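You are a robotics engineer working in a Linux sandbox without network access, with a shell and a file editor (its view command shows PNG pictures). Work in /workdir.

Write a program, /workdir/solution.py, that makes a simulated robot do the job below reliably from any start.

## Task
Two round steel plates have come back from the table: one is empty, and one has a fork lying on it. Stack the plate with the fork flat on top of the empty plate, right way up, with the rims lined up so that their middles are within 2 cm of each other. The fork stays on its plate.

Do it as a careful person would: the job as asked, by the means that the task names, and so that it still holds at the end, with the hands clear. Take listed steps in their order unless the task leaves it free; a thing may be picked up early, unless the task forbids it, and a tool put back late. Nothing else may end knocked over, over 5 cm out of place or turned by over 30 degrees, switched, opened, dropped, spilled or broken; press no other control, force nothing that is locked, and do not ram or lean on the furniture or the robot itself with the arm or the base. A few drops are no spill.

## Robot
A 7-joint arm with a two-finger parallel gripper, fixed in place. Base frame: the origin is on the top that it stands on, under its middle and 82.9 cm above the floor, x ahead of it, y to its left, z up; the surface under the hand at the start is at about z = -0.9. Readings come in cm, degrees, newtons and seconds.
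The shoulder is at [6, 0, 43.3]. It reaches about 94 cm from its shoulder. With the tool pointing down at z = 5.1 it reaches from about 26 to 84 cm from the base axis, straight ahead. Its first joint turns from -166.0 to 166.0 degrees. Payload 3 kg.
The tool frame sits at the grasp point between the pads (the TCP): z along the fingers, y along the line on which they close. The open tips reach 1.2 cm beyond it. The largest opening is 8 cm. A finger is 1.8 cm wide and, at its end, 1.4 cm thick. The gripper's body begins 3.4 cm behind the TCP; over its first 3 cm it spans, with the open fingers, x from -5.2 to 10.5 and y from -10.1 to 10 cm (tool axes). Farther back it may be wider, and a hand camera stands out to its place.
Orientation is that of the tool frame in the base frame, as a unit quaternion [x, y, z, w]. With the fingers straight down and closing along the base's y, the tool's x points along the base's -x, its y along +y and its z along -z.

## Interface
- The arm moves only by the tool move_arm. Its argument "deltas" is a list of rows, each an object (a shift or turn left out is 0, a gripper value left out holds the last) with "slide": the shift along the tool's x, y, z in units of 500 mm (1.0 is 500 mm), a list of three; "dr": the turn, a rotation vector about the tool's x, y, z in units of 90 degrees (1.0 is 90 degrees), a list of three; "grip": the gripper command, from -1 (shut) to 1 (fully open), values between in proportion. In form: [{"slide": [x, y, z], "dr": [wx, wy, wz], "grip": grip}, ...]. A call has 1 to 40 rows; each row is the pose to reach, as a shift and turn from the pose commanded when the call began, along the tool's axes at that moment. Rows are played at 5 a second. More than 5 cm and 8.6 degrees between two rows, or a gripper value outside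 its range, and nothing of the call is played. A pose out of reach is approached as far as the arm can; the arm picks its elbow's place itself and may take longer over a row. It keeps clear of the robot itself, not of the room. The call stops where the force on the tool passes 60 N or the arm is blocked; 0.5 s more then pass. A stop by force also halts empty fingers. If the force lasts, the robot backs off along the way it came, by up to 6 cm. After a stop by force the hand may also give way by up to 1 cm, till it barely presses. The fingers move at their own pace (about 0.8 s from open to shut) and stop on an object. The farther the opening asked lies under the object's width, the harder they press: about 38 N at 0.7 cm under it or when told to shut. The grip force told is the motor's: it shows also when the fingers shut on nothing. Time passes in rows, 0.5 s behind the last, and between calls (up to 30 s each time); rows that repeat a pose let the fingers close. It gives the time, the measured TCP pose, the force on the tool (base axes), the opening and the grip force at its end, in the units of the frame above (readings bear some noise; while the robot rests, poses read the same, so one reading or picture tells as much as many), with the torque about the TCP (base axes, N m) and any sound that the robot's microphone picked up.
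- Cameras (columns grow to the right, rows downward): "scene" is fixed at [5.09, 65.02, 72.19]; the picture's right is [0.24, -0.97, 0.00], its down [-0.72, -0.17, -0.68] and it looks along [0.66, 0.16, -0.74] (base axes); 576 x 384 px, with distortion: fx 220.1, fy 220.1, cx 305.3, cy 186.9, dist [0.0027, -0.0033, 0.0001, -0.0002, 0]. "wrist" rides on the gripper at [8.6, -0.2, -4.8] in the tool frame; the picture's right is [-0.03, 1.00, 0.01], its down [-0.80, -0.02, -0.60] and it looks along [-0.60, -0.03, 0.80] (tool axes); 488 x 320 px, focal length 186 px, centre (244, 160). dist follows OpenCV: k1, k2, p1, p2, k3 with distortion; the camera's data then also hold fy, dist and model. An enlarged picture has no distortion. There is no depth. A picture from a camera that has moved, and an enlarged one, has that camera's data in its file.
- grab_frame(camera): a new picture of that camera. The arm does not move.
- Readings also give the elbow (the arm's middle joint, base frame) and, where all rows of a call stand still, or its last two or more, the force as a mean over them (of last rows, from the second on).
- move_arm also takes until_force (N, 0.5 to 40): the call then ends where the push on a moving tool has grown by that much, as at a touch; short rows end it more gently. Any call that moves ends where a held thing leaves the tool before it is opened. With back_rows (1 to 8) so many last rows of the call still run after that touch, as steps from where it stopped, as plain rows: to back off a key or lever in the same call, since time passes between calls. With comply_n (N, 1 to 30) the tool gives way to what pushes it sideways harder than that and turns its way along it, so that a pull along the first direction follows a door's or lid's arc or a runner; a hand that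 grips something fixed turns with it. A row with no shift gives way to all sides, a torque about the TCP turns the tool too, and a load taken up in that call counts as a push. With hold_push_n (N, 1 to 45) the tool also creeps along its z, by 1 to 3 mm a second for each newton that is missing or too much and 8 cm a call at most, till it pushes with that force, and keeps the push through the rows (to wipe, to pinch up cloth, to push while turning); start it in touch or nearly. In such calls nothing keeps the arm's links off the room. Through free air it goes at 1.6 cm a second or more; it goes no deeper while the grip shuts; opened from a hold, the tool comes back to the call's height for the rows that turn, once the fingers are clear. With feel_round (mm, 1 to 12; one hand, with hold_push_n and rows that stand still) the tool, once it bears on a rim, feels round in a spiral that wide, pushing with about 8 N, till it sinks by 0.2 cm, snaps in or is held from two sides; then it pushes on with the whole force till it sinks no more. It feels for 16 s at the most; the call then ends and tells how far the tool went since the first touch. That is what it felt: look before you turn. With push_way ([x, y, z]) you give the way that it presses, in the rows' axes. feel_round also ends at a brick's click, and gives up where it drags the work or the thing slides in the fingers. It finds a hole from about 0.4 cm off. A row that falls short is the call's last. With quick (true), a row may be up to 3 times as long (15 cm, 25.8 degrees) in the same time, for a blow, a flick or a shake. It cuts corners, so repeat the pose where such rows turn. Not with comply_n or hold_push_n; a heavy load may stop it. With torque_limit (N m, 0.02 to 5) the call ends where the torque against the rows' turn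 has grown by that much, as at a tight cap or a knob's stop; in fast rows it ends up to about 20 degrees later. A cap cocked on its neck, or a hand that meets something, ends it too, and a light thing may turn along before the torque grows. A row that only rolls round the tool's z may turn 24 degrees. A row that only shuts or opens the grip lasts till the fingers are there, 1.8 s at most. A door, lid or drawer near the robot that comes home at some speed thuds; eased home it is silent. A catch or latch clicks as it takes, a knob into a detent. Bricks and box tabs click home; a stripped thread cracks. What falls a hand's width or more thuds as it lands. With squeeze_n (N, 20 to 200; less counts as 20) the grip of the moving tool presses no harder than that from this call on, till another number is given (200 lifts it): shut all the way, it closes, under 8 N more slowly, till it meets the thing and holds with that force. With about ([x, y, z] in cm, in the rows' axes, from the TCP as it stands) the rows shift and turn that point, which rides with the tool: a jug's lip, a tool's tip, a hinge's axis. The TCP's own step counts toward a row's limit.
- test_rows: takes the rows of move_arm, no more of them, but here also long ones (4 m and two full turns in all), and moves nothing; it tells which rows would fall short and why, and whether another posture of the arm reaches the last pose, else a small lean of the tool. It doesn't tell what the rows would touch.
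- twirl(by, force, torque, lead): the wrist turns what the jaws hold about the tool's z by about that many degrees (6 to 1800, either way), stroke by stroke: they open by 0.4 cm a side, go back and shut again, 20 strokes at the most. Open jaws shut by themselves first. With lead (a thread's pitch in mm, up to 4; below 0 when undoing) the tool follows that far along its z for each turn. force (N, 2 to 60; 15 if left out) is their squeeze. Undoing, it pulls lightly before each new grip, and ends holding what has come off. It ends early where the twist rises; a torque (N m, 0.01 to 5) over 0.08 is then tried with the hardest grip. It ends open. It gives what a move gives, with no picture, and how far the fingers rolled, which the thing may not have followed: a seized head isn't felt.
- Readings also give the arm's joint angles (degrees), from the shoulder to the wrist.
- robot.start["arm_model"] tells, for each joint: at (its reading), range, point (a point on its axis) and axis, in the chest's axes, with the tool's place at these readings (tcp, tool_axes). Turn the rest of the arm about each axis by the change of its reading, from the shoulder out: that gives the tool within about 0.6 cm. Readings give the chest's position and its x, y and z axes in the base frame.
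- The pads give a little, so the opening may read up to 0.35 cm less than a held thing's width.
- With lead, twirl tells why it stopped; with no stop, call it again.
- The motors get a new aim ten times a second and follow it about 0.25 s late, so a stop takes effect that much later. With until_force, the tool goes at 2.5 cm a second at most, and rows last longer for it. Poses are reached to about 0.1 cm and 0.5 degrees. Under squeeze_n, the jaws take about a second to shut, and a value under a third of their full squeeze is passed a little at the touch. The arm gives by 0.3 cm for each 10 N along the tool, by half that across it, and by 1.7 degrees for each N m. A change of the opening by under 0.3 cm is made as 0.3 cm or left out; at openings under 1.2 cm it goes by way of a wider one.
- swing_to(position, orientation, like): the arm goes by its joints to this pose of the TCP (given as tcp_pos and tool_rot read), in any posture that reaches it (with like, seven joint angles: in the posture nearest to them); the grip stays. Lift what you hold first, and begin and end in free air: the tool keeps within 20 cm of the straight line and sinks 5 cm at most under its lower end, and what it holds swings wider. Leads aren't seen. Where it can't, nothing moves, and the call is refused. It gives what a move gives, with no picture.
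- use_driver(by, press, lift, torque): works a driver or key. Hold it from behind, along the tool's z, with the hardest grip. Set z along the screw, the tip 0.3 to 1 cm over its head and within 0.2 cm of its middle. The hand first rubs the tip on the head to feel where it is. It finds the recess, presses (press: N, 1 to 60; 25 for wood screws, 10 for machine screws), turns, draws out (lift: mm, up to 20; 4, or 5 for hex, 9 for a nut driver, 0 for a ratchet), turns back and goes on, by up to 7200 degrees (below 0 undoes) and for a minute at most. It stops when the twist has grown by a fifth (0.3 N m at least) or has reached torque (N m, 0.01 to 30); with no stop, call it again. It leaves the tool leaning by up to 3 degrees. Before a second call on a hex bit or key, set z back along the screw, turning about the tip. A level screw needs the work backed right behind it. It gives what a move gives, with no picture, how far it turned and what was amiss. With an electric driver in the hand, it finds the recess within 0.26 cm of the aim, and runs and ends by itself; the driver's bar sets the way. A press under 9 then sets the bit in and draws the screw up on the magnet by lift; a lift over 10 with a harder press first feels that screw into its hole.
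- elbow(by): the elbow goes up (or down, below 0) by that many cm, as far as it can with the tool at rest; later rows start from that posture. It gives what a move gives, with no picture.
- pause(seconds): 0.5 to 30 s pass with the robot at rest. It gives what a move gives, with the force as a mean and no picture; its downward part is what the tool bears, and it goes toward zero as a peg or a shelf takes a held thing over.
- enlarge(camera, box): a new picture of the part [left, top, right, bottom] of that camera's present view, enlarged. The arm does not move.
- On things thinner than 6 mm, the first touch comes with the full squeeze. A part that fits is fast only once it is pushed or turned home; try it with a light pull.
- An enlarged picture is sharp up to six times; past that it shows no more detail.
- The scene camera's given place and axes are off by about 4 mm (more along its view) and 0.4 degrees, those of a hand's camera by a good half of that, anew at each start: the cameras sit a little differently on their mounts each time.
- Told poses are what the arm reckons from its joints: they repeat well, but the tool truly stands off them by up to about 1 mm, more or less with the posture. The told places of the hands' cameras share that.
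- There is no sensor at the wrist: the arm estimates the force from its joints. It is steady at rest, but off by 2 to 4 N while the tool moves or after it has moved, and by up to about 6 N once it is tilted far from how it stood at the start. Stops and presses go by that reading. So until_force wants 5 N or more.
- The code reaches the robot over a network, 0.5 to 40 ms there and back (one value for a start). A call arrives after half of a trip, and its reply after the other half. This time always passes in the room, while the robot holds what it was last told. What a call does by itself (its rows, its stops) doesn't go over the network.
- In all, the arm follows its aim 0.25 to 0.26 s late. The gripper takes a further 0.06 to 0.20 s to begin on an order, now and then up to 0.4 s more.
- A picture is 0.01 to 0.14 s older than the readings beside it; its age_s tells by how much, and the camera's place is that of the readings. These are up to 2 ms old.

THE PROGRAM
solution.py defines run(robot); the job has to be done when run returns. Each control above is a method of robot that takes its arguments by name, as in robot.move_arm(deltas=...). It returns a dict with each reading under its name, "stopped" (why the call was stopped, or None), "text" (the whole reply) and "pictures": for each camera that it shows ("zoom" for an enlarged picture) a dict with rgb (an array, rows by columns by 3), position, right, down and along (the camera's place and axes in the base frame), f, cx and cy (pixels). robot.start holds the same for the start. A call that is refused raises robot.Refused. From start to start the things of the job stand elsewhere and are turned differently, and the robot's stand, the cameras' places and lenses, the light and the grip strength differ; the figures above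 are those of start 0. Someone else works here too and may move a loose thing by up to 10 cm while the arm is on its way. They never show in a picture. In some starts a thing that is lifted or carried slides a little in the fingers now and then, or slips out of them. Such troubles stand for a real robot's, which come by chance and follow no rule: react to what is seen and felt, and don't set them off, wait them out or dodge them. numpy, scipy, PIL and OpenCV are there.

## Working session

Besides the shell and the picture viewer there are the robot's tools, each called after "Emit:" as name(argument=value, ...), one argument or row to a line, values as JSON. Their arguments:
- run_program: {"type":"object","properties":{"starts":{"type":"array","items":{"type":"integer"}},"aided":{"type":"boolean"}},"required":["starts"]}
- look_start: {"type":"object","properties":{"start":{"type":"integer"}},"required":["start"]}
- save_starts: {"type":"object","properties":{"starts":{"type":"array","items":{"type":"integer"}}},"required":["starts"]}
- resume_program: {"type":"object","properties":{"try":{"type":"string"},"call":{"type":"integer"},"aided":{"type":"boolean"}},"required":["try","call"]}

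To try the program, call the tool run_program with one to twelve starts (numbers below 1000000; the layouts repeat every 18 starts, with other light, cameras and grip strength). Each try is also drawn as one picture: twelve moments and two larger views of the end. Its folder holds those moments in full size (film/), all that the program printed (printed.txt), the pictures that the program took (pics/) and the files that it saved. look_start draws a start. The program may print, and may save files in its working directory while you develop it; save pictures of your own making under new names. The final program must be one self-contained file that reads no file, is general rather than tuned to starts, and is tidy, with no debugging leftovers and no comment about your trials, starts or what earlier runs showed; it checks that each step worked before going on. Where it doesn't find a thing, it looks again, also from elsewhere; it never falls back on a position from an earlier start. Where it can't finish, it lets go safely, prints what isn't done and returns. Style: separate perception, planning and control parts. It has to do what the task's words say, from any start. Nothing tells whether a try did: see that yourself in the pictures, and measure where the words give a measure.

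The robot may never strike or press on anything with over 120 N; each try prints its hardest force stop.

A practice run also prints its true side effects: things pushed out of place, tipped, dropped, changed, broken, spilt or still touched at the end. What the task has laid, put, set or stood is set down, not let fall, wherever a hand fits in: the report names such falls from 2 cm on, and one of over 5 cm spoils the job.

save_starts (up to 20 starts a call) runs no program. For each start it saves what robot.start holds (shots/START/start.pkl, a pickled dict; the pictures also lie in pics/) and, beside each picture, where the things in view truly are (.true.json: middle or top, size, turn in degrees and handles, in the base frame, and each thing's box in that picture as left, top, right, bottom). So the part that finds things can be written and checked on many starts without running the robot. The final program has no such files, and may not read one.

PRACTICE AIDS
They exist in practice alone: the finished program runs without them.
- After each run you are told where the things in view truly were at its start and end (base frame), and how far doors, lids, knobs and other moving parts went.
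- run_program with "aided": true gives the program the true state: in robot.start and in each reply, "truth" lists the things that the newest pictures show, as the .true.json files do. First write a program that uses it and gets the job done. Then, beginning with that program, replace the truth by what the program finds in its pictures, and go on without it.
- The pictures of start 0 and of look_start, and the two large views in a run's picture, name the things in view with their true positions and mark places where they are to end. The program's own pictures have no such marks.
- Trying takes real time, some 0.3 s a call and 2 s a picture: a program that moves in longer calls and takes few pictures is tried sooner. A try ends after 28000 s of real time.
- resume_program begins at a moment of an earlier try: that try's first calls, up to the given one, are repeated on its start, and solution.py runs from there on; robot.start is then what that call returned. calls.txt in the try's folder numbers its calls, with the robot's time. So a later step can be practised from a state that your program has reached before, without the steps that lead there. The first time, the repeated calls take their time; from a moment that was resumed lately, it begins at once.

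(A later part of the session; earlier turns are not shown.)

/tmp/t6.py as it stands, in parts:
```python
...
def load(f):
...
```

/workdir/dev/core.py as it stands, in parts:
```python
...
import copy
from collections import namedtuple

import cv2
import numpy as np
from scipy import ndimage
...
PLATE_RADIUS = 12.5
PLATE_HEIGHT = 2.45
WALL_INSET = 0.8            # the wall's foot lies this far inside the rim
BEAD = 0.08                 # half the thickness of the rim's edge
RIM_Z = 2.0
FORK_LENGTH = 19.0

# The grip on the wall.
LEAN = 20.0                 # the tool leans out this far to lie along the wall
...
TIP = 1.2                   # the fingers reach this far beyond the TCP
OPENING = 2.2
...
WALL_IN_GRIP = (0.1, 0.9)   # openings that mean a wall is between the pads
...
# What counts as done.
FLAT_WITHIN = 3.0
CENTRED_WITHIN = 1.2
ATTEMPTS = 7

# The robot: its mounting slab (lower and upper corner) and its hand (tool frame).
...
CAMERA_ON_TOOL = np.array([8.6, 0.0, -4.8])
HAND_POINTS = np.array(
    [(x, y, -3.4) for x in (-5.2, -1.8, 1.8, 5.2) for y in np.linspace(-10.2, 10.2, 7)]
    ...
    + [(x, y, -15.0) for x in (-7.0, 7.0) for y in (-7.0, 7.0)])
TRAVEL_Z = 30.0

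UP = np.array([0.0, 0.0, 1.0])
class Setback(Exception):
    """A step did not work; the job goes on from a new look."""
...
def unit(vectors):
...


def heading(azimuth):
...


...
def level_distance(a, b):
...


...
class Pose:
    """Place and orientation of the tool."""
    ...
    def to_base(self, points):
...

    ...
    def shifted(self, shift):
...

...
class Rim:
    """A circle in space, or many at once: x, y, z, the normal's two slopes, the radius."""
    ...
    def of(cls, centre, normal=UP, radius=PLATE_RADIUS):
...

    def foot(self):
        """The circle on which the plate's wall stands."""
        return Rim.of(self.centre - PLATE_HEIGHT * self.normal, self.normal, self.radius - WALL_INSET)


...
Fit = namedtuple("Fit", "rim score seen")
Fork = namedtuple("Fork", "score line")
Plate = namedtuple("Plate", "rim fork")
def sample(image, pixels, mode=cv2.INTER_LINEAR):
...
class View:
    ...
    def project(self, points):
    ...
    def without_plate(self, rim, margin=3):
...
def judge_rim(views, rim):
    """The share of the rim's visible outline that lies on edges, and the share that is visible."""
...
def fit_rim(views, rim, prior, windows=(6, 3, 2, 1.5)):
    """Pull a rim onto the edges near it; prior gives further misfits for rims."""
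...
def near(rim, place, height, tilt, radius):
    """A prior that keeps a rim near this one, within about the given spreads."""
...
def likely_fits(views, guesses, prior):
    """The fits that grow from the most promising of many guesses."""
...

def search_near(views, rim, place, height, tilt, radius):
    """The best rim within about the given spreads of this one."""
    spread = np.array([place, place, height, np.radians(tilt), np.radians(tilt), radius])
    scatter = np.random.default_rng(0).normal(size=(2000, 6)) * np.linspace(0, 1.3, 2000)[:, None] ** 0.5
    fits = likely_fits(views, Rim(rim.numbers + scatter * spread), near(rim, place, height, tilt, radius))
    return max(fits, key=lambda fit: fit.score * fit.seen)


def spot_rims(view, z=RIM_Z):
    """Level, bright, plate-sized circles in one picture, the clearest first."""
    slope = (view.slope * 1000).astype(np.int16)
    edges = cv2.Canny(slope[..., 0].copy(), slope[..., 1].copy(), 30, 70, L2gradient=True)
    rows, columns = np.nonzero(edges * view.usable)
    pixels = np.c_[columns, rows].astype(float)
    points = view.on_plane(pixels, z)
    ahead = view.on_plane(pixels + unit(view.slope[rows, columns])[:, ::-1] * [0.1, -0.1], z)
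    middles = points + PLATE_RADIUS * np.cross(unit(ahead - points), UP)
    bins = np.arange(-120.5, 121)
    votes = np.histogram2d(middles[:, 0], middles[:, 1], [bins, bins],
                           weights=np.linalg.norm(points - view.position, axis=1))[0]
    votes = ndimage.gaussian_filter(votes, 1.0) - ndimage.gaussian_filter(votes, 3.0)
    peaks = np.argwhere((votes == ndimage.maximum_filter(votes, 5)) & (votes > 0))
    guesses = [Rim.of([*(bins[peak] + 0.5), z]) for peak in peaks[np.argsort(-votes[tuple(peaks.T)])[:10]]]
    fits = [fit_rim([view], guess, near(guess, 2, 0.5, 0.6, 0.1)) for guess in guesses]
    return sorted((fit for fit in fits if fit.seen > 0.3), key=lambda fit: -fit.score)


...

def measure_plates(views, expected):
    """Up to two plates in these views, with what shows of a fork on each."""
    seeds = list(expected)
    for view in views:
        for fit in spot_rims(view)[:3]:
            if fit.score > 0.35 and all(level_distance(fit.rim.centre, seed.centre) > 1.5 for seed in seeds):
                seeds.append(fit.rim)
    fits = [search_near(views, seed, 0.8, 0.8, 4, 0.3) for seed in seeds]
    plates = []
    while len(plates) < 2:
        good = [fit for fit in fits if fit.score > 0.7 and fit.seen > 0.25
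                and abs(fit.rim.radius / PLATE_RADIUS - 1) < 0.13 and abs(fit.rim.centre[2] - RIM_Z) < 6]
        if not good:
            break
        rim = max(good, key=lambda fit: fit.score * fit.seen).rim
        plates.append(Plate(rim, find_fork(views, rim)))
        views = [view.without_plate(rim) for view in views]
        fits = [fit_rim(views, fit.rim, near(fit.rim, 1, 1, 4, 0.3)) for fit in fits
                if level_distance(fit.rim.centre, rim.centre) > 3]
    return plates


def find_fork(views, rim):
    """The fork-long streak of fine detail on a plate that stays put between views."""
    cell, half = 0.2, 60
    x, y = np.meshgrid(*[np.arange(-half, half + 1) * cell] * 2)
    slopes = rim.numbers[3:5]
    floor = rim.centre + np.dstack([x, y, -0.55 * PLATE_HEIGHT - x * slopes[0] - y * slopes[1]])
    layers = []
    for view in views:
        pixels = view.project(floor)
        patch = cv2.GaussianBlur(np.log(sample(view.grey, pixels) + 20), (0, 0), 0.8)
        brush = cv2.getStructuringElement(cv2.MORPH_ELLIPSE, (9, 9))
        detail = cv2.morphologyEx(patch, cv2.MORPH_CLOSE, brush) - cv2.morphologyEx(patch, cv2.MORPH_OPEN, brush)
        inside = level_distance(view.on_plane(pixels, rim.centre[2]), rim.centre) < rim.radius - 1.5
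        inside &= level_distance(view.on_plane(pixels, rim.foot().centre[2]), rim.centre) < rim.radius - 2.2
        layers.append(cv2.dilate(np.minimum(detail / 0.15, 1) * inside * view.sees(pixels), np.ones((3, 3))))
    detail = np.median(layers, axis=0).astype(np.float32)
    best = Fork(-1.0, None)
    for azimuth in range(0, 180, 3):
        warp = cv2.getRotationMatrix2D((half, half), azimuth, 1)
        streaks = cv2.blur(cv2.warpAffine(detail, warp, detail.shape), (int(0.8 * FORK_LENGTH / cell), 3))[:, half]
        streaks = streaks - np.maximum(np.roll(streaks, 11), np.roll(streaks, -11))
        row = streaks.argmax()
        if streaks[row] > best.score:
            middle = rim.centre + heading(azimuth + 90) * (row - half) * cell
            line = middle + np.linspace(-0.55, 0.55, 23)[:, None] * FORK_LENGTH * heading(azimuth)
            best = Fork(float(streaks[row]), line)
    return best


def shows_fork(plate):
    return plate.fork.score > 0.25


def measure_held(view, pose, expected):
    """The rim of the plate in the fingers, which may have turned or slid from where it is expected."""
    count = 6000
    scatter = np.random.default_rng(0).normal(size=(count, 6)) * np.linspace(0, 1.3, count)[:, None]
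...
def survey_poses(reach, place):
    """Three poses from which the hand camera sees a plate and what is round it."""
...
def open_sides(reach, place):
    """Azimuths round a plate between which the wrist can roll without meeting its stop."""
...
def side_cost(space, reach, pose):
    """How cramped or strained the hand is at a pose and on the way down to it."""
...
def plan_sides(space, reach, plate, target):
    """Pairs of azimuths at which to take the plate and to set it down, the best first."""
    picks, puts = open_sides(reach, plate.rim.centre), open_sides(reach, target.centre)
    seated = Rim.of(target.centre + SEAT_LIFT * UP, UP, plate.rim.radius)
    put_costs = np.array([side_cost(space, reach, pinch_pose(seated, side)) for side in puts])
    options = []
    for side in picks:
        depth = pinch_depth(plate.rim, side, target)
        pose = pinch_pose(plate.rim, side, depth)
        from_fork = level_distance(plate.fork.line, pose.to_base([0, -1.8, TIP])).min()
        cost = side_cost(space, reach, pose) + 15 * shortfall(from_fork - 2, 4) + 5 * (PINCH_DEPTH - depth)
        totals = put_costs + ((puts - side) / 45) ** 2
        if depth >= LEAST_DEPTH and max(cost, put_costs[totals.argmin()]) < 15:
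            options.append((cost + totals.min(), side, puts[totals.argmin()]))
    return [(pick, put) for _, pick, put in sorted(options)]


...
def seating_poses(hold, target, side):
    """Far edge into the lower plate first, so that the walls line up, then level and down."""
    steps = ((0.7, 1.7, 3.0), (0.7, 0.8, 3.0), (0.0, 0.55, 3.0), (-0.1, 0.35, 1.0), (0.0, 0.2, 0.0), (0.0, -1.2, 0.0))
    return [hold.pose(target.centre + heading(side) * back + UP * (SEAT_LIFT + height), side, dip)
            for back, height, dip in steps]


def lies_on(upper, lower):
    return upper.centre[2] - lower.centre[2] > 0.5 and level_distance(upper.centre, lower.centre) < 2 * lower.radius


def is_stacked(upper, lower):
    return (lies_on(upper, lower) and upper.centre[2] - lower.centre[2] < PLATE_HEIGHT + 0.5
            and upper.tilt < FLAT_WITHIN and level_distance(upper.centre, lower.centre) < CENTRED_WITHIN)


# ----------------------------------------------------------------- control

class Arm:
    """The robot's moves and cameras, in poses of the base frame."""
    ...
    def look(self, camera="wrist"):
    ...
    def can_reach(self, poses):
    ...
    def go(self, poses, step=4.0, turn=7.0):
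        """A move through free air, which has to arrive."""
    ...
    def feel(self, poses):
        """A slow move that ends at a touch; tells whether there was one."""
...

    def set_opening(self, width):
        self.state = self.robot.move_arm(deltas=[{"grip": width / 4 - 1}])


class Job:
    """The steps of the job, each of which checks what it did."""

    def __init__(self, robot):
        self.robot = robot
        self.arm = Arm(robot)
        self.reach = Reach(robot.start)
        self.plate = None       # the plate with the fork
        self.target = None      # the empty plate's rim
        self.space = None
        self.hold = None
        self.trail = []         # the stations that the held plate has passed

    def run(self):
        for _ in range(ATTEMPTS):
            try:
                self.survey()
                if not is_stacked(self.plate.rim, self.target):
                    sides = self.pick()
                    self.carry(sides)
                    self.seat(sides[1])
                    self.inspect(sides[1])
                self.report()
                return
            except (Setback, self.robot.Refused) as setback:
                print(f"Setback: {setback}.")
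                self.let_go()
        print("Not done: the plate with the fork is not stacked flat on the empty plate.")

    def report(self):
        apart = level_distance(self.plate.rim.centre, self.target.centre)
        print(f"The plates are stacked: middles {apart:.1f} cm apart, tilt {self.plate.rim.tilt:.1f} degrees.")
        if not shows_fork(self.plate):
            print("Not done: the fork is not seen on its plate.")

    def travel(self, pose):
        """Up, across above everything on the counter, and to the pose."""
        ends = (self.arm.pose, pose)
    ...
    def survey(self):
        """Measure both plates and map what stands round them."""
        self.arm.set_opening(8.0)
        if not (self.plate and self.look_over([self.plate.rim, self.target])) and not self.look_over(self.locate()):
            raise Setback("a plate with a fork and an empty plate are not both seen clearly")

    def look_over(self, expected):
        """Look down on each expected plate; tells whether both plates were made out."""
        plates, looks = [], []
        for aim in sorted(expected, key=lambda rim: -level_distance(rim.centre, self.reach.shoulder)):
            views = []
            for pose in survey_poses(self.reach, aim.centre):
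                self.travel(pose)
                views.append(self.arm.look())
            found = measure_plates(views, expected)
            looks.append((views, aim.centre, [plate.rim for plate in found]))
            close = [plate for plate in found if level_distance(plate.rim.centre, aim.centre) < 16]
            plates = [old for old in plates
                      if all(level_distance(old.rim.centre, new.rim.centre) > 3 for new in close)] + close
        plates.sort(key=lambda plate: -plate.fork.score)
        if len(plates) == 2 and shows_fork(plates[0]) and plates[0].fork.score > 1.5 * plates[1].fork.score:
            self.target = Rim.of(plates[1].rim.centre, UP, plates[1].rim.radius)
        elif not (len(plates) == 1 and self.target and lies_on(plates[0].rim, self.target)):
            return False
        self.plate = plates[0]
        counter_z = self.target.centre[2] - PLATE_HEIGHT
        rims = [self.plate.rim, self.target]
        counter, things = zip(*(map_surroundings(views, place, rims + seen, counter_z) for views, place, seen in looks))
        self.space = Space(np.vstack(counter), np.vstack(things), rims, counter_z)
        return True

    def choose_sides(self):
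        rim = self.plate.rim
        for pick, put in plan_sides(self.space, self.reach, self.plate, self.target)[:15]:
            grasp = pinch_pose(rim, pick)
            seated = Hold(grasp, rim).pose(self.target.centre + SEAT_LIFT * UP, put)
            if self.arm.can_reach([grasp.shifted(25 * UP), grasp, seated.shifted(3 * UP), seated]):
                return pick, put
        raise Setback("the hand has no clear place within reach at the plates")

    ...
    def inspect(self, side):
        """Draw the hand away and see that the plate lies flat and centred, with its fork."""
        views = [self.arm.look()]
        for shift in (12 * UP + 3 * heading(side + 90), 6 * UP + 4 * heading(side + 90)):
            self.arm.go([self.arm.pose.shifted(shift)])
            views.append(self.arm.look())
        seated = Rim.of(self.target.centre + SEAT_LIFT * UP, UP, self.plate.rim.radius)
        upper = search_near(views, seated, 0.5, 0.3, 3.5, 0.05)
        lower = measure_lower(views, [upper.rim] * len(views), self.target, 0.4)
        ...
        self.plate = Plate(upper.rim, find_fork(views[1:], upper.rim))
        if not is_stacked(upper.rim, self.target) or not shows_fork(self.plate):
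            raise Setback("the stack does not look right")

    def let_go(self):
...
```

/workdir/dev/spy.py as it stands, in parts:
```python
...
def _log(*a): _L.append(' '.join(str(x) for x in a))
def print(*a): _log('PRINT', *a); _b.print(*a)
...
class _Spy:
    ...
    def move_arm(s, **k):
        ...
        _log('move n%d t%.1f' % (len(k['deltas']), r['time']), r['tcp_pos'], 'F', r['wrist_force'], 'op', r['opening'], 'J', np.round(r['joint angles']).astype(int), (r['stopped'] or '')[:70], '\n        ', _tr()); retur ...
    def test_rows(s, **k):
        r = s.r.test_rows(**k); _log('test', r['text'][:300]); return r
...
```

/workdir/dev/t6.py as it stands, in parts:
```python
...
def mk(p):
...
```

```bash
cd /workdir && grep '^move\|Setback' runs/008_start13/log.txt | sed -e 's/ F .* J / /' | cut -c1-75 | sed -n '2,26p' ; grep -v '^pic' runs/008_start17/log.txt | grep -B38 'does not look' | head -25 | cut -c1-130
```

```text
move n10 t3.5 [37.83, 16.47, 32.11] [  4 -21  24 155  10  52  -8]  
move n10 t6.4 [64.23, 25.98, 33.05] [  4  23  22 104 -10  55   3]  
move n4 t7.8 [67.7, 32.16, 33.34] [ 10  33  21  89 -13  60   7]  
move n4 t9.1 [60.11, 33.89, 33.21] [ 11  23  23 105 -11  54  12]  
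move n10 t14.0 [34.63, 22.0, 31.05] [  8 -14  30 149   6  60 -11]  
move n4 t15.3 [36.21, 29.14, 30.97] [  9  -3  34 138   2  61  -1]  
move n4 t16.6 [28.43, 28.41, 30.95] [ 15 -15  36 149  12  60  -2]  
move n1 t23.2 [28.45, 28.4, 30.97] [ 15 -15  36 149  12  60  -3]  
move n10 t25.8 [24.65, 34.66, 13.07] [ 17  28  44 144 -66  44  75]  
move n5 t27.4 [23.86, 35.65, 4.67] [ 26  43  34 136 -79  43  86]  
move n14 t31.0 [24.55, 34.68, 1.43] [ 27  48  31 133 -85  43  89]  
move n1 t31.9 [24.56, 34.68, 1.44] [ 26  48  31 133 -84  43  88]  
move n5 t33.5 [24.64, 34.76, 3.32] [ 25  45  32 135 -82  42  87]  
move n15 t36.0 [28.57, 45.74, 3.28] [ 31  54  35 115 -71  52  74] stopped i
PRINT Setback: the plate slipped out of the fingers.
move n1 t36.9 [28.56, 45.72, 3.27] [ 31  54  35 115 -71  52  75]  
move n6 t38.6 [27.69, 46.78, 7.08] [ 30  50  38 117 -67  54  73]  
move n8 t40.7 [27.7, 46.79, 30.0] [ 12  21  61 123 -40  65  54]  
move n1 t42.0 [27.67, 46.79, 29.97] [ 12  21  61 123 -40  65  54]  
move n13 t45.2 [64.31, 25.8, 33.21] [-22  32  52 104 -29  59  14]  
move n4 t46.6 [67.75, 32.03, 33.17] [ -8  41  47  87 -32  66  18]  
move n4 t48.0 [60.19, 33.7, 33.18] [-14  32  53 104 -30  59  23]  
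move n10 t52.4 [33.14, 26.43, 33.15] [ -8 -33  54 154  33  53 -31]  
move n4 t53.7 [33.85, 33.68, 33.08] [-16 -24  66 144  28  50 -21]  
move n4 t55.0 [26.2, 32.08, 33.03] [  1 -36  58 154  38  54 -21]  
test every row is in reach
move n1 t64.9 [60.86, 31.54, 33.01] F [0.8, 0.9, -1.2] op 2.25 J [  9  22  23 105 -11  55  11]  
         a [68.6, 39.6, 2.9] -137 0 | b [72.4, 31.6, 0.4] 145 0 | f [68.4, 39.6, 3.1] -137 0
move n30 t71.5 [69.98, 28.64, 13.88] F [0.0, -0.3, 1.0] op 2.25 J [ -18   63   46   92  -33   38 -153]  
         a [68.6, 39.6, 2.9] -137 0 | b [72.4, 31.6, 0.4] 145 0 | f [68.4, 39.6, 3.1] -137 0
## look_again 0.1s erra [ 0.16 -0.04 -1.88] tilt 0.6/0 r 11.28
move n5 t73.1 [70.24, 27.66, 5.14] F [0.1, 0.8, 1.0] op 2.25 J [ -14   72   41   85  -35   35 -157]  
         a [68.6, 39.6, 2.9] -137 0 | b [72.4, 31.6, 0.4] 145 0 | f [68.4, 39.6, 3.1] -137 0
## look_again 0.2s erra [ 0.09  0.09 -2.15] tilt 0.7/0 r 11.39
move n15 t76.9 [70.09, 28.68, 1.57] F [-0.1, -1.1, 5.0] op 2.31 J [ -12   77   40   81  -35   33 -157]  
         a [68.6, 39.6, 3.1] -137 9 | b [72.4, 31.6, 0.4] 145 0 | f [68.5, 39.5, 3.4] -138 9
move n1 t78.0 [70.14, 28.7, 1.66] F [0.2, 0.0, 3.8] op 0.59 J [ -12   78   40   81  -35   33 -158]  
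         a [70.0, 40.6, 3.2] -144 9 | b [72.4, 31.7, 0.4] 145 0 | f [70.6, 37.3, 2.9] -137 9
move n8 t80.1 [70.06, 28.75, 5.37] F [-0.3, -0.6, -4.4] op 0.38 J [ -13   72   41   84  -34   35 -155]  
         a [70.0, 40.7, 4.7] -145 2 | b [72.4, 31.7, 0.4] 145 0 | f [70.6, 37.4, 5.0] -138 2
## measure_held 0.3s erra [ 0.43 -0.94 -0.11] tilt 1.9/2 r 11.39 q 0.70 depth 0.72
## plan_route 0.1s [[70.0, 40.0, 6.0, 268.0], [70.0, 36.0, 6.0, 267.0], [71.0, 33.0, 6.0, 266.0], [71.0, 31.0, 6.0, 263.0], [72.0,
move n9 t82.9 [70.55, 20.59, 5.03] F [-0.5, -0.1, -2.9] op 0.38 J [ -22   70   40   92  -34   28 -154]  
         a [72.2, 32.5, 4.7] -153 0 | b [72.4, 31.7, 0.4] 145 0 | f [72.3, 29.1, 4.9] -146 0
## measure_held 0.3s erra [ 0.45 -1.    0.02] tilt 0.7/0 r 11.39 q 0.66 depth 0.76
## measure_lower 0.1s errb [-0.    0.04 -0.09] tilt 0.0/0 r 12.62 q 0.97 seen 0.25
move n4 t84.7 [70.48, 20.88, 4.22] F [-0.5, 1.3, -2.1] op 0.38 J [ -21   71   39   91  -35   29 -155]  
         a [71.8, 32.8, 3.7] -151 1 | b [72.4, 31.7, 0.4] 145 0 | f [72.0, 29.4, 4.0] -145 1
## measure_held 0.3s erra [ 0.27 -0.99  0.07] tilt 0.8/1 r 11.39 q 0.63 depth 0.78
## measure_lower 0.1s errb [-0.03  0.04 -0.09] tilt 0.0/0 r 12.62 q 0.96 seen 0.24
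```

```bash
cd /workdir && python3 - <<'E'
s=open('dev/core.py').read()
def rep(a,b):
    global s
    assert s.count(a)==1,a
    s=s.replace(a,b)
def between(a,b,new):
    global s
    i=s.index(a);j=s.index(b,i); s=s[:i]+new+s[j:]
rep('''WALL_INSET = 0.8            # the wall's foot lies this far inside the rim
''','''FOOT_INSET = 0.8            # the wall's foot lies this far inside the rim
FLOOR_DEPTH = 2.0           # the floor's edge shows this far under the rim
FLOOR_INSET = 1.1           # and this far inside it
''')
between('    def foot(self):','\n\n# ---','''    def lowered(self, depth, inset):
        return Rim.of(self.centre - depth * self.normal, self.normal, self.radius - inset)

    def foot(self):
        """The circle on which the plate's wall stands."""
        return self.lowered(PLATE_HEIGHT, FOOT_INSET)
''')
between('def measure_plates(','def find_fork(','''def plate_likeness(views, fit):
    """A rim's score, raised where a floor shows under it; this tells a rim from the floor's own edge."""
    floor = fit.rim.lowered(FLOOR_DEPTH, FLOOR_INSET)
    return fit.score + 0.7 * fit_rim(views, floor, near(floor, 0.02, 0.1, 0.1, 0.1), windows=(2, 1.5)).score


def search_plate(views, rim, *spreads):
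    """The rim of the most plate-like thing within about the given spreads of this rim."""
    fits = fits_near(views, rim, *spreads)
    outer = max(fits, key=lambda fit: fit.score).rim.lowered(-FLOOR_DEPTH, -FLOOR_INSET)
    fits += fits_near(views, outer, 0.2, 0.3, 0.5, 0.15)[:3]
    return max(fits, key=lambda fit: plate_likeness(views, fit) * np.sqrt(fit.seen))


def measure_plates(views, expected):
    """Up to two plates in these views, with what shows of a fork on each."""
    seeds = list(expected)
    for view in views:
        for fit in spot_rims(view)[:3]:
            if fit.score > 0.35 and all(level_distance(fit.rim.centre, seed.centre) > 1.5 for seed in seeds):
                seeds.append(fit.rim)
    fits = [search_plate(views, seed, 0.8, 0.8, 4, 0.3) for seed in seeds]
    rims, rest = [], views
    while len(rims) < 2:
        good = [fit for fit in fits if fit.score > 0.6 and fit.seen > 0.25 and plate_likeness(rest, fit) > 0.8
                and abs(fit.rim.radius / PLATE_RADIUS - 1) < 0.13 and abs(fit.rim.centre[2] - RIM_Z) < 6]
        if not good:
            break
        rims.append(max(good, key=lambda fit: plate_likeness(rest, fit) * np.sqrt(fit.seen)).rim)
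        rest = [view.without_plate(rims[-1]) for view in rest]
        fits = [fit_rim(rest, fit.rim, near(fit.rim, 1, 1, 4, 0.3), windows=(3, 2, 1.5)) for fit in fits
                if level_distance(fit.rim.centre, rims[-1].centre) > 3]
    plates = []
    for rim in sorted(rims, key=lambda rim: -rim.centre[2]):
        plates.append(Plate(rim, find_fork(views, rim)))
        views = [view.without_plate(rim) for view in views]
    return plates


''')
between('def search_near(','def spot_rims(','''def fits_near(views, rim, place, height, tilt, radius):
    """Likely fits within about the given spreads of this rim."""
    spread = np.array([place, place, height, np.radians(tilt), np.radians(tilt), radius])
    scatter = np.random.default_rng(0).normal(size=(2000, 6)) * np.linspace(0, 1.3, 2000)[:, None] ** 0.5
    return likely_fits(views, Rim(rim.numbers + scatter * spread), near(rim, place, height, tilt, radius))


def search_near(views, rim, *spreads):
    return max(fits_near(views, rim, *spreads), key=lambda fit: fit.score * fit.seen)


''')
open('dev/core.py','w').write(s)
E
cat > dev/t8.py <<'E'
import sys; sys.path.insert(0,'/workdir/dev')
from t6 import *
def one(d):
    P=pickle.load(open(d+'/data.pkl','rb'))['P']; out=[]
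    L=[p for p in P if 'look_over' in p['who'] and 'a' in p['T']][:24]
    for k in range(0,len(L)-2,3):
        vs=[mk(p)[0] for p in L[k:k+3]]; T=L[k+2]['T']; t0=time.time()
        ex=[Rim.of(np.array(T[j]['centre'])+[.7,.7,1]) for j in 'ab']
        F=measure_plates(vs,ex); s=''; bad=False
        for p in F:
            j=min('ab',key=lambda j:np.linalg.norm(p.rim.centre-1.2*p.rim.normal-T[j]['centre'])); e=p.rim.centre-1.2*p.rim.normal-T[j]['centre']
            f=judge_rim(vs,p.rim); bad|=abs(e).max()>0.7 or (j=='a')!=shows_fork(p)
            s+=' | %s e%.1f t%.1f/%d r%.1f q%.2f L%.2f f%.2f'%(j,abs(e).max(),p.rim.tilt,T[j]['tilt'],p.rim.radius,f.score,plate_likeness(vs,f),p.fork.score)
        out.append((bad or not F or level_distance(T['a']['centre'],T['b']['centre'])<25,'%s %d %.1fs'%(d[5:],k,time.time()-t0)+s))
    return out
if __name__=='__main__':
    R=sum(Pool(2).map(one,sorted(glob.glob(sys.argv[1]))),[])
    for b,s in R:
        if b: print(s)
    print(len(R))
E
OMP_NUM_THREADS=1 python3 dev/t8.py 'runs/00[678]*'
```

```text
006_start3 0 4.6s | a e0.3 t0.8/0 r12.5 q0.96 L1.59 f0.24 | b e0.3 t0.4/0 r12.6 q0.93 L1.48 f0.03
007_start4 3 3.6s | a e0.2 t0.5/0 r12.6 q0.96 L1.64 f0.84 | b e1.4 t8.1/0 r12.2 q0.90 L1.04 f0.01
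007_start7 3 3.6s | a e0.3 t0.3/0 r12.6 q0.94 L1.61 f0.89 | b e0.7 t0.5/0 r12.7 q0.86 L1.31 f0.02
008_start12 6 3.5s | a e0.4 t10.9/8 r12.3 q0.65 L1.23 f0.92 | b e0.1 t0.9/0 r12.5 q0.72 L1.19 f0.20
008_start12 9 2.6s | a e1.4 t2.6/8 r12.4 q0.60 L0.89 f0.81 | b e0.3 t1.1/0 r12.6 q0.68 L1.05 f0.13
008_start12 12 3.5s | a e0.2 t8.6/8 r12.6 q0.85 L1.47 f0.93 | b e0.1 t0.9/0 r12.6 q0.73 L1.18 f0.06
008_start12 15 2.7s | a e0.1 t8.6/8 r12.5 q0.78 L1.41 f0.77 | b e0.2 t0.8/0 r12.5 q0.67 L1.03 f0.03
008_start12 18 3.5s | a e0.2 t10.9/8 r12.4 q0.63 L1.21 f0.93 | b e0.1 t1.0/0 r12.6 q0.73 L1.18 f0.18
008_start12 21 2.6s | a e0.2 t8.3/8 r12.5 q0.79 L1.41 f0.81 | b e0.4 t0.9/0 r12.6 q0.68 L1.02 f0.04
008_start13 12 3.6s | a e0.2 t6.8/7 r12.6 q0.85 L1.43 f0.88 | b e0.2 t0.0/0 r12.5 q0.83 L1.39 f0.02
008_start13 15 3.5s | b e0.3 t0.1/0 r12.5 q0.79 L1.20 f0.49 | a e1.6 t6.3/7 r12.5 q0.60 L0.86 f0.89
008_start13 18 4.3s | a e0.2 t6.8/7 r12.6 q0.86 L1.43 f0.89 | b e0.2 t0.2/0 r12.5 q0.83 L1.40 f0.02
008_start13 21 1.8s | b e0.3 t0.2/0 r12.5 q0.80 L1.20 f0.49 | a e1.6 t5.6/7 r12.5 q0.59 L0.85 f0.89
008_start15 6 4.2s | a e0.2 t7.4/7 r12.5 q0.91 L1.50 f0.96 | b e0.2 t0.3/0 r12.5 q0.81 L1.37 f0.06
008_start15 9 4.3s | b e0.3 t0.2/0 r12.6 q0.77 L1.16 f0.51 | a e1.5 t3.5/7 r12.4 q0.57 L0.87 f0.82
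008_start17 6 3.4s | a e1.1 t7.3/0 r12.1 q0.62 L0.88 f0.77 | b e0.1 t0.3/0 r12.6 q0.56 L0.77 f0.33
008_start17 9 3.3s
008_start17 12 4.2s | a e0.1 t7.7/8 r12.6 q0.86 L1.34 f0.88
008_start17 15 3.4s | a e0.1 t8.1/8 r12.6 q0.82 L1.27 f0.86
64
```

```bash
cd /workdir && cat > dev/ed.py <<'E'
class Ed:
    def __init__(s,f='/workdir/dev/core.py'): s.f=f; s.s=open(f).read()
    def rep(s,a,b):
        assert s.s.count(a)==1,(s.s.count(a),a)
        s.s=s.s.replace(a,b); open(s.f,'w').write(s.s)
    def between(s,a,b,new):
        i=s.s.index(a);j=s.s.index(b,i); s.s=s.s[:i]+new+s.s[j:]; open(s.f,'w').write(s.s)
E
cd dev && python3 - <<'E'
from ed import *
e=Ed()
e.between('def search_plate(','def measure_plates(','''def search_plate(views, rim, *spreads):
    """The most plate-like rim within about the given spreads of this one, sought by itself and by its floor."""
    fits = fits_near(views, rim, *spreads)
    for floor in sorted(fits + fits_near(views, rim.floor(), *spreads), key=lambda fit: -fit.score)[:5]:
        outer = floor.rim.lowered(-FLOOR_DEPTH, -FLOOR_INSET)
        fits.append(fit_rim(views, outer, near(outer, 0.05, 0.2, 0.2, 0.1), windows=(2, 2, 1.5)))
    return max(fits, key=lambda fit: plate_likeness(views, fit) * np.sqrt(fit.seen))


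''')
e.rep('''    floor = fit.rim.lowered(FLOOR_DEPTH, FLOOR_INSET)
''','''    floor = fit.rim.floor()
''')
e.rep('''        return self.lowered(PLATE_HEIGHT, FOOT_INSET)
''','''        return self.lowered(PLATE_HEIGHT, FOOT_INSET)

    def floor(self):
        """The edge of the plate's floor, as seen from inside."""
        return self.lowered(FLOOR_DEPTH, FLOOR_INSET)
''')
E
cd ..; OMP_NUM_THREADS=1 python3 dev/t8.py 'runs/00[678]*'
```

```text
006_start3 0 4.7s | a e0.3 t0.8/0 r12.5 q0.96 L1.59 f0.24 | b e0.3 t0.4/0 r12.6 q0.93 L1.48 f0.03
007_start4 3 3.8s | a e0.2 t0.5/0 r12.6 q0.96 L1.64 f0.84 | b e1.4 t8.1/0 r12.2 q0.90 L1.04 f0.01
007_start7 3 3.8s | a e0.3 t0.3/0 r12.6 q0.94 L1.61 f0.89 | b e0.7 t0.5/0 r12.7 q0.86 L1.31 f0.02
008_start12 6 3.9s | a e0.2 t8.5/8 r12.5 q0.83 L1.43 f0.92 | b e0.1 t0.9/0 r12.5 q0.72 L1.19 f0.04
008_start12 9 2.8s | a e0.2 t8.3/8 r12.6 q0.79 L1.42 f0.83 | b e0.2 t1.1/0 r12.6 q0.68 L1.05 f0.04
008_start12 12 3.7s | a e0.2 t8.6/8 r12.6 q0.85 L1.47 f0.93 | b e0.1 t1.0/0 r12.6 q0.73 L1.18 f0.06
008_start12 15 3.0s | a e0.2 t8.3/8 r12.5 q0.78 L1.41 f0.77 | b e0.2 t0.9/0 r12.5 q0.67 L1.03 f0.03
008_start12 18 4.0s | a e0.2 t8.6/8 r12.6 q0.82 L1.43 f0.93 | b e0.1 t1.0/0 r12.5 q0.73 L1.18 f0.07
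008_start12 21 3.0s | a e0.2 t8.1/8 r12.6 q0.79 L1.41 f0.81 | b e0.4 t1.0/0 r12.6 q0.68 L1.02 f0.04
008_start13 12 4.5s | a e0.2 t6.8/7 r12.6 q0.85 L1.43 f0.88 | b e0.2 t0.0/0 r12.5 q0.83 L1.39 f0.02
008_start13 15 4.4s | a e0.2 t7.4/7 r12.6 q0.77 L1.39 f0.91 | b e0.3 t0.1/0 r12.5 q0.79 L1.20 f0.02
008_start13 18 5.2s | a e0.2 t6.8/7 r12.6 q0.86 L1.43 f0.89 | b e0.2 t0.2/0 r12.5 q0.83 L1.40 f0.02
008_start13 21 2.2s | a e0.2 t7.4/7 r12.5 q0.76 L1.38 f0.89 | b e0.3 t0.2/0 r12.5 q0.79 L1.20 f0.03
008_start15 6 5.0s | a e0.2 t7.4/7 r12.5 q0.91 L1.50 f0.96 | b e0.2 t0.3/0 r12.5 q0.81 L1.37 f0.06
008_start15 9 4.7s | a e0.2 t7.7/7 r12.6 q0.74 L1.38 f0.81 | b e0.3 t0.2/0 r12.6 q0.77 L1.16 f0.02
008_start17 6 4.3s | a e0.2 t0.2/0 r12.5 q0.64 L1.27 f0.80 | b e0.1 t0.3/0 r12.6 q0.56 L0.77 f0.07
008_start17 9 4.3s | a e0.2 t0.8/0 r12.5 q0.61 L1.23 f0.76 | b e0.1 t0.2/0 r12.6 q0.58 L0.85 f0.08
008_start17 12 5.2s | a e0.1 t7.7/8 r12.6 q0.86 L1.34 f0.88
008_start17 15 4.1s | a e0.1 t8.1/8 r12.6 q0.82 L1.27 f0.86
64
```

```bash
cd /workdir && cat > /tmp/t9.py <<'E'
import sys; sys.path.insert(0,'/workdir/dev')
from t6 import *
ims=[]
for d,i in(('007_start8',11),('007_start6',11)):
    P=pickle.load(open(f'runs/{d}/data.pkl','rb'))['P']; p=P[i]; v,pose=mk(p); T=p['T']; print(p['who'])
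    r=search_plate([v,mk(P[i-1])[0]],Rim.of(np.array(T['a']['centre'])+[0,0,1.2],UP,12.56),.2,.2,.3,.02).rim
    s,z=np.meshgrid(np.arange(-11,11,.025),np.arange(1,-3.5,-.025))
    W=r.centre+s[...,None]*heading(T['f']['yaw'])+z[...,None]*UP
    im=sample(p['pic']['rgb'][...,::-1].copy(),v.project(W),cv2.INTER_CUBIC)
    for h in (0,-1,-2): im[int((1-h)/.025),::4]=(0,0,255)
    for h in (-9.5,-5,0,5,9.5): im[::4,int((h+11)/.025)]=(0,0,255)
    ims.append(im)
s,y=np.meshgrid(np.arange(-11,11,.025),np.arange(2.5,-2.5,-.025))
p=P[i-3]; v=mk(p)[0]
im=sample(p['pic']['rgb'][...,::-1].copy(),v.project(r.centre+s[...,None]*heading(T['f']['yaw'])+y[...,None]*heading(T['f']['yaw']+90)-UP),cv2.INTER_CUBIC)
for h in (-9.5,-5,0,5,9.5): im[::4,int((h+11)/.025)]=(0,0,255)
cv2.imwrite('m0.png',np.vstack(ims+[im]))
E
python3 /tmp/t9.py
```

```text
['run', 'carry', 'check_target']
['run', 'carry', 'check_target']
```

View /workdir/m0.png

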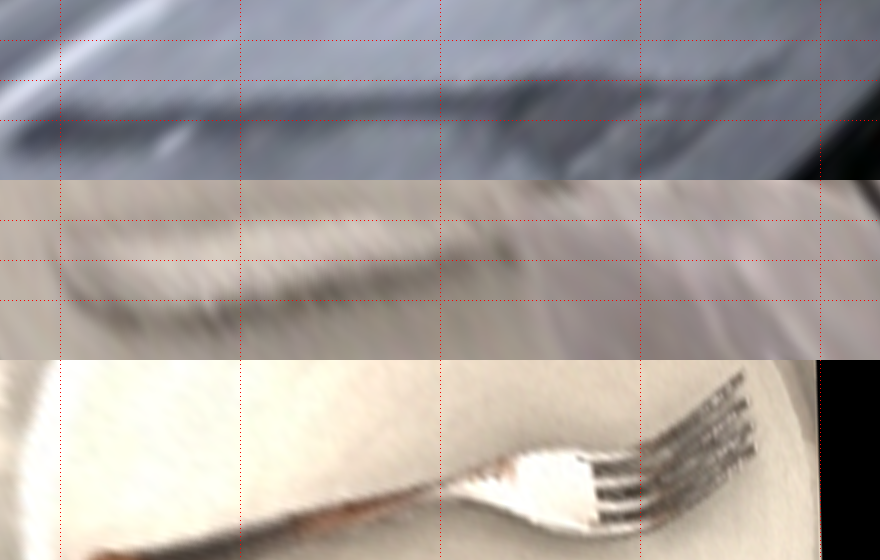

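```bash
cd /workdir && sed -i "s/(('007_start8',11),('007_start6',11))/(('007_start8',9),('006_start0',9))/; s/p=P\[i\]; v,pose/i=[k for k,q in enumerate(P) if 'look_again' in q['who']][1]; p=P[i]; v,pose/" /tmp/t9.py && python3 /tmp/t9.py
```

```text
['pick', 'g', 'look_again']
['pick', 'g', 'look_again']
```

View /workdir/m0.png

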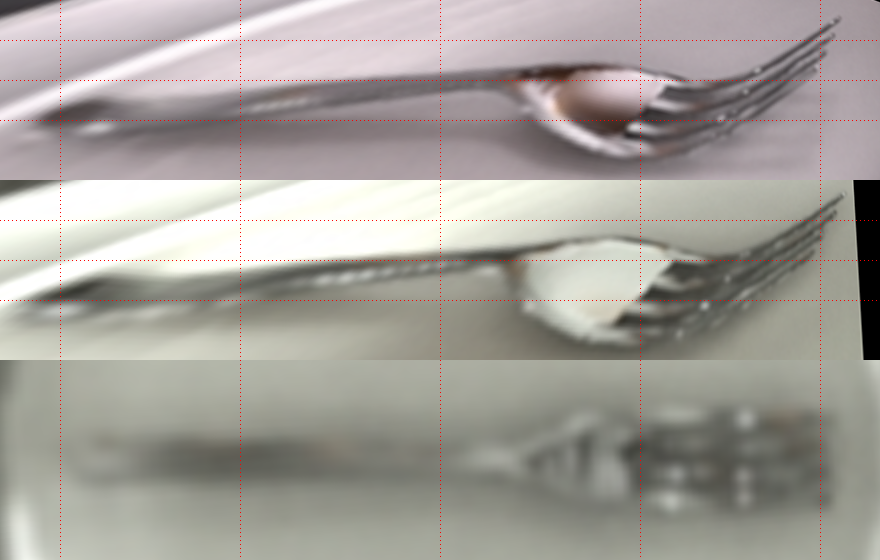

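```bash
cd /workdir/dev && python3 - <<'E'
from ed import *
e=Ed()
e.rep('Fork = namedtuple("Fork", "score line")','Fork = namedtuple("Fork", "score middle azimuth")')
e.between('    best = Fork(-1.0, None)','def shows_fork(','''    forks = []
    for azimuth in range(0, 180, 3):
        turned = cv2.warpAffine(detail, cv2.getRotationMatrix2D((half, half), azimuth, 1), detail.shape)
        streaks = cv2.blur(turned, (int(FORK_LENGTH / cell) | 1, 3), borderType=cv2.BORDER_CONSTANT)
        streaks = streaks - np.maximum(np.roll(streaks, 11, axis=0), np.roll(streaks, -11, axis=0))
        across, along = (np.array(np.unravel_index(streaks.argmax(), streaks.shape)) - half) * cell
        forks.append(Fork(streaks.max(), rim.centre + heading(azimuth) * along + heading(azimuth + 90) * across, azimuth))
    return max(forks, key=lambda fork: fork.score)


''')
e.rep('''    return plate.fork.score > 0.25
''','''    return plate.fork.score > 0.25


def fork_offset(plate):
    return level_distance(plate.fork.middle, plate.rim.centre)
''')
e.rep('''    options = []
    for side in picks:
''','''    fork = plate.fork.middle + np.linspace(-0.55, 0.55, 23)[:, None] * FORK_LENGTH * heading(plate.fork.azimuth)
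    options = []
    for side in picks:
''')
e.rep("level_distance(plate.fork.line, pose","level_distance(fork, pose")
E
cat > t9.py <<'E'
import sys; sys.path.insert(0,'/workdir/dev')
from t6 import *
def one(d):
    P=pickle.load(open(d+'/data.pkl','rb'))['P']; out=[]
    for who in ('look_over','inspect'):
        L=[p for p in P if who in p['who'] and 'a' in p['T']][:12]
        for k in range(0,len(L)-2,3):
            vs=[mk(p)[0] for p in L[k:k+3]]; T=L[k+2]['T']
            if who=='look_over' and k%6==0: continue
            r=search_plate(vs,Rim.of(np.array(T['a']['centre'])+[0,0,1.2]),.3,.3,1+T['a']['tilt']/1.5,.1).rim
            f=find_fork(vs[1:] if who=='inspect' else vs,r); tr=np.subtract(T['f']['centre'],T['a']['centre']); e=f.middle-r.centre-tr; y=T['f']['yaw']
            out.append((who=='inspect',f.score,e@heading(y),e@heading(y+90),(f.azimuth-y+90)%180-90,np.hypot(*tr[:2])))
    return out
if __name__=='__main__':
    R=np.array(sum(Pool(2).map(one,sorted(glob.glob(sys.argv[1]))),[]))
    for w in (0,1): print(np.percentile(R[R[:,0]==w],[0,10,50,90,100],axis=0))
    print(R[R[:,5]>1.5])
E
cd ..; OMP_NUM_THREADS=1 python3 dev/t9.py 'runs/00[678]*'
```

```text
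[[ 0.    0.57 -0.6  -0.23 -4.    0.  ]
 [ 0.    0.7  -0.5  -0.2  -2.    0.  ]
 [ 0.    0.84 -0.2   0.    0.    0.  ]
 [ 0.    0.9   0.32  0.18  1.    1.14]
 [ 0.    0.91  0.8   0.27  2.    5.74]]
[[ 1.    0.62 -0.91 -0.48 -3.    0.  ]
 [ 1.    0.69 -0.66 -0.41 -2.    0.1 ]
 [ 1.    0.76 -0.19 -0.16 -1.    0.32]
 [ 1.    0.8   0.07 -0.01  0.4   3.59]
 [ 1.    0.81  1.53  0.08  2.    5.59]]
[[ 0.    0.79 -0.49  0.17  1.    3.49]
 [ 1.    0.77 -0.3  -0.   -2.    3.7 ]
 [ 0.    0.85 -0.25  0.15  2.    1.77]
 [ 1.    0.81 -0.72 -0.3  -1.    1.75]
 [ 0.    0.57 -0.51  0.13  1.    5.74]
 [ 1.    0.62  1.53 -0.04 -1.    5.59]
 [ 1.    0.75 -0.91 -0.02  0.    3.3 ]
 [ 1.    0.69 -0.62 -0.41 -2.    3.52]]
```

```bash
cd /workdir/dev && python3 - <<'E'
from ed import *
e=Ed()
e.rep('''FORK_LENGTH = 19.0
''','''FORK_LENGTH = 19.0
FORK_DEPTH = 1.7            # the finger tips go this far under the rim to take the fork's neck
''')
e.rep('''CENTRED_WITHIN = 1.2
''','''CENTRED_WITHIN = 1.2
FORK_WITHIN = 1.8
''')
e.between('HAND_POINTS = np.array(','TRAVEL_Z','''BODY_POINTS = np.array(
    [(x, y, -3.4) for x in (-5.2, -1.8, 1.8, 5.2) for y in np.linspace(-10.2, 10.2, 7)]
    + [(x, y, -3.4) for x in (8.0, 11.0) for y in (-2.2, 2.2)]
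    + [(x, y, -15.0) for x in (-7.0, 7.0) for y in (-7.0, 7.0)])
HAND_POINTS = np.vstack([BODY_POINTS, (0.0, 2.6, TIP), (0.0, 3.5, -1.0)])
TIP_CORNERS = np.array([(x * 0.9, y * (OPENING / 2 + 1.4), TIP) for x in (-1, 1) for y in (-1, 1)])
''')
e.rep("(0.0, 0.2, 0.0), (0.0, -1.2, 0.0))","(0.0, 0.2, 0.0), (0.0, -0.3, 0.0))")
e.rep('''def lies_on(''','''def plan_fork_slides(space, reach, plate, offset):
    """Pairs of poses, the best first, that slide the fork by its neck to this far from the plate's middle."""
    rim, fork = plate
    outward = (fork.middle - rim.centre) * [1, 1, 0]
    shift = unit(outward) * offset - outward
    sides = open_sides(reach, rim.centre)
    options = []
    for side, tip, roll in product((fork.azimuth - 90, fork.azimuth + 90), range(-24, 25, 6), range(-12, 13, 4)):
        rotation = Rotation.from_euler("ZYX", [side - 90, 180 + tip, roll], degrees=True)
        position = fork.middle - rotation.apply([0, 0, TIP])
        position[2] = rim.centre[2] - FORK_DEPTH - rotation.apply(TIP_CORNERS)[:, 2].min()
        ends = [Pose(position, rotation), Pose(position + shift, rotation)]
        cost = max(side_cost(space, reach, end) for end in ends) + (tip / 15) ** 2 + (roll / 6) ** 2
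        clear_of_rim = ends[0].to_base(BODY_POINTS)[:, 2].min() > rim.centre[2] + 1
        if cost < 15 and clear_of_rim and (side - sides[0]) % 360 <= sides[-1] - sides[0]:
            options.append((cost, ends))
    return [ends for _, ends in sorted(options, key=lambda option: option[0])]


def lies_on(''')
e.rep('''from collections import namedtuple
''','''from collections import namedtuple
from contextlib import suppress
from itertools import product
''')
e.rep('''    def set_opening(self, width):
        self.state = self.robot.move_arm(deltas=[{"grip": width / 4 - 1}])
''','''    def set_opening(self, width):
        self.state = self.robot.move_arm(deltas=[{"grip": width / 4 - 1}])

    def raise_elbow(self):
        with suppress(self.robot.Refused):
            self.state = self.robot.elbow(by=30)
''')
e.rep('''        self.space = None
        self.hold = None
''','''        self.space = None
        self.hold = None
        self.fork_home = None   # how far from its plate's middle the fork lay at first
        self.fork_slides_left = 3
''')
e.rep('''                self.survey()
                if not is_stacked''','''                self.survey()
                while self.fork_has_slid() and self.slide_fork_back():
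                    self.survey()
                if not is_stacked''')
e.rep('''            print("Not done: the fork is not seen on its plate.")
''','''            print("Not done: the fork is not seen on its plate.")
        elif self.fork_has_slid():
            print("The fork is on its plate, but has slid toward the wall.")
''')
e.rep('''            raise Setback("a plate with a fork and an empty plate are not both seen clearly")
''','''            raise Setback("a plate with a fork and an empty plate are not both seen clearly")
        if self.fork_home is None:
            self.fork_home = fork_offset(self.plate)
''')
e.between('        plates, looks = [], []','        plates.sort(','''        sightings, looks = [], []
        for aim in sorted(expected, key=lambda rim: -level_distance(rim.centre, self.reach.shoulder)):
            views = []
            for pose in survey_poses(self.reach, aim.centre):
                self.travel(pose)
                views.append(self.arm.look())
            self.arm.raise_elbow()
            found = measure_plates(views, expected)
            looks.append((views, aim.centre, [plate.rim for plate in found]))
            sightings += [(level_distance(plate.rim.centre, aim.centre), plate) for plate in found]
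        plates = []
        for _, plate in sorted(sightings, key=lambda sighting: sighting[0]):
            if len(plates) < 2 and all(level_distance(plate.rim.centre, known.rim.centre) > 3 for known in plates):
                plates.append(plate)
''')
e.rep('''    def choose_sides(self):''','''    def fork_has_slid(self):
        return shows_fork(self.plate) and fork_offset(self.plate) > self.fork_home + FORK_WITHIN

    def slide_fork_back(self):
        """Slide the fork over its plate to where it lay; tells whether that could be tried."""
        if not self.fork_slides_left or self.plate.rim.tilt > FLAT_WITHIN or is_perched(self.plate.rim, self.target):
            return False
        for begin, end in plan_fork_slides(self.space, self.reach, self.plate, self.fork_home)[:8]:
            if self.arm.can_reach([begin.shifted(25 * UP), begin, end]):
                self.fork_slides_left -= 1
                self.arm.set_opening(OPENING)
                self.travel(begin.shifted(3.5 * UP))
                if self.arm.feel([begin]):
                    self.arm.go([self.arm.pose.shifted(0.2 * UP)])
                self.arm.set_opening(0.0)
                if self.arm.state["opening"] > WALL_IN_GRIP[0]:
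                    self.arm.feel([self.arm.pose.shifted(end.position - begin.position)])
                self.arm.set_opening(OPENING)
                self.arm.go([self.arm.pose.shifted(4 * UP)], step=1.0)
                return True
        return False

    def choose_sides(self):''')
e.rep('''def is_stacked(upper, lower):
    return (lies_on(upper, lower) and upper.centre[2] - lower.centre[2] < PLATE_HEIGHT + 0.5
            and upper.tilt < FLAT_WITHIN and level_distance(upper.centre, lower.centre) < CENTRED_WITHIN)
''','''def is_stacked(upper, lower):
    return (lies_on(upper, lower) and upper.centre[2] - lower.centre[2] < PLATE_HEIGHT + 0.5
            and upper.tilt < FLAT_WITHIN and level_distance(upper.centre, lower.centre) < CENTRED_WITHIN)


def is_perched(upper, lower):
    return lies_on(upper, lower) and not is_stacked(upper, lower)
''')
e.rep('''        upper = search_near(views, seated, 0.5, 0.3, 3.5, 0.05)''','''        upper = search_plate(views, seated, 0.5, 0.3, 3.5, 0.05)''')
e.rep('''        if not is_stacked(upper.rim, self.target) or not shows_fork(self.plate):
            raise Setback("the stack does not look right")
''','''        if not is_stacked(upper.rim, self.target):
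            raise Setback("the plate does not lie flat and centred")
        if not shows_fork(self.plate) or self.fork_has_slid():
            raise Setback("the fork is not seen in its place on the plate")
''')
e.rep("if fit.score > 0.6 and fit.seen > 0.25 and plate_likeness","if fit.score > 0.5 and fit.seen > 0.25 and plate_likeness")
e.rep("FLAT_WITHIN = 3.0","FLAT_WITHIN = 2.5")
s=Ed('/workdir/dev/spy.py')
s.rep('''    def test_rows(s, **k):''','''    def elbow(s, **k):
        try: r = s.st = s.r.elbow(**k)
        except s.Refused as x: _log('elbow refused', x); raise
        _log('elbow t%.1f' % r['time'], r['tcp_pos'], np.round(r['joint angles']).astype(int), r['stopped']); return r
    def test_rows(s, **k):''')
E
cd ..; (cat dev/core.py dev/spy.py dev/drop.py; echo "_RANGE=(1,24)") > solution.py
```

```text
(no output)
```

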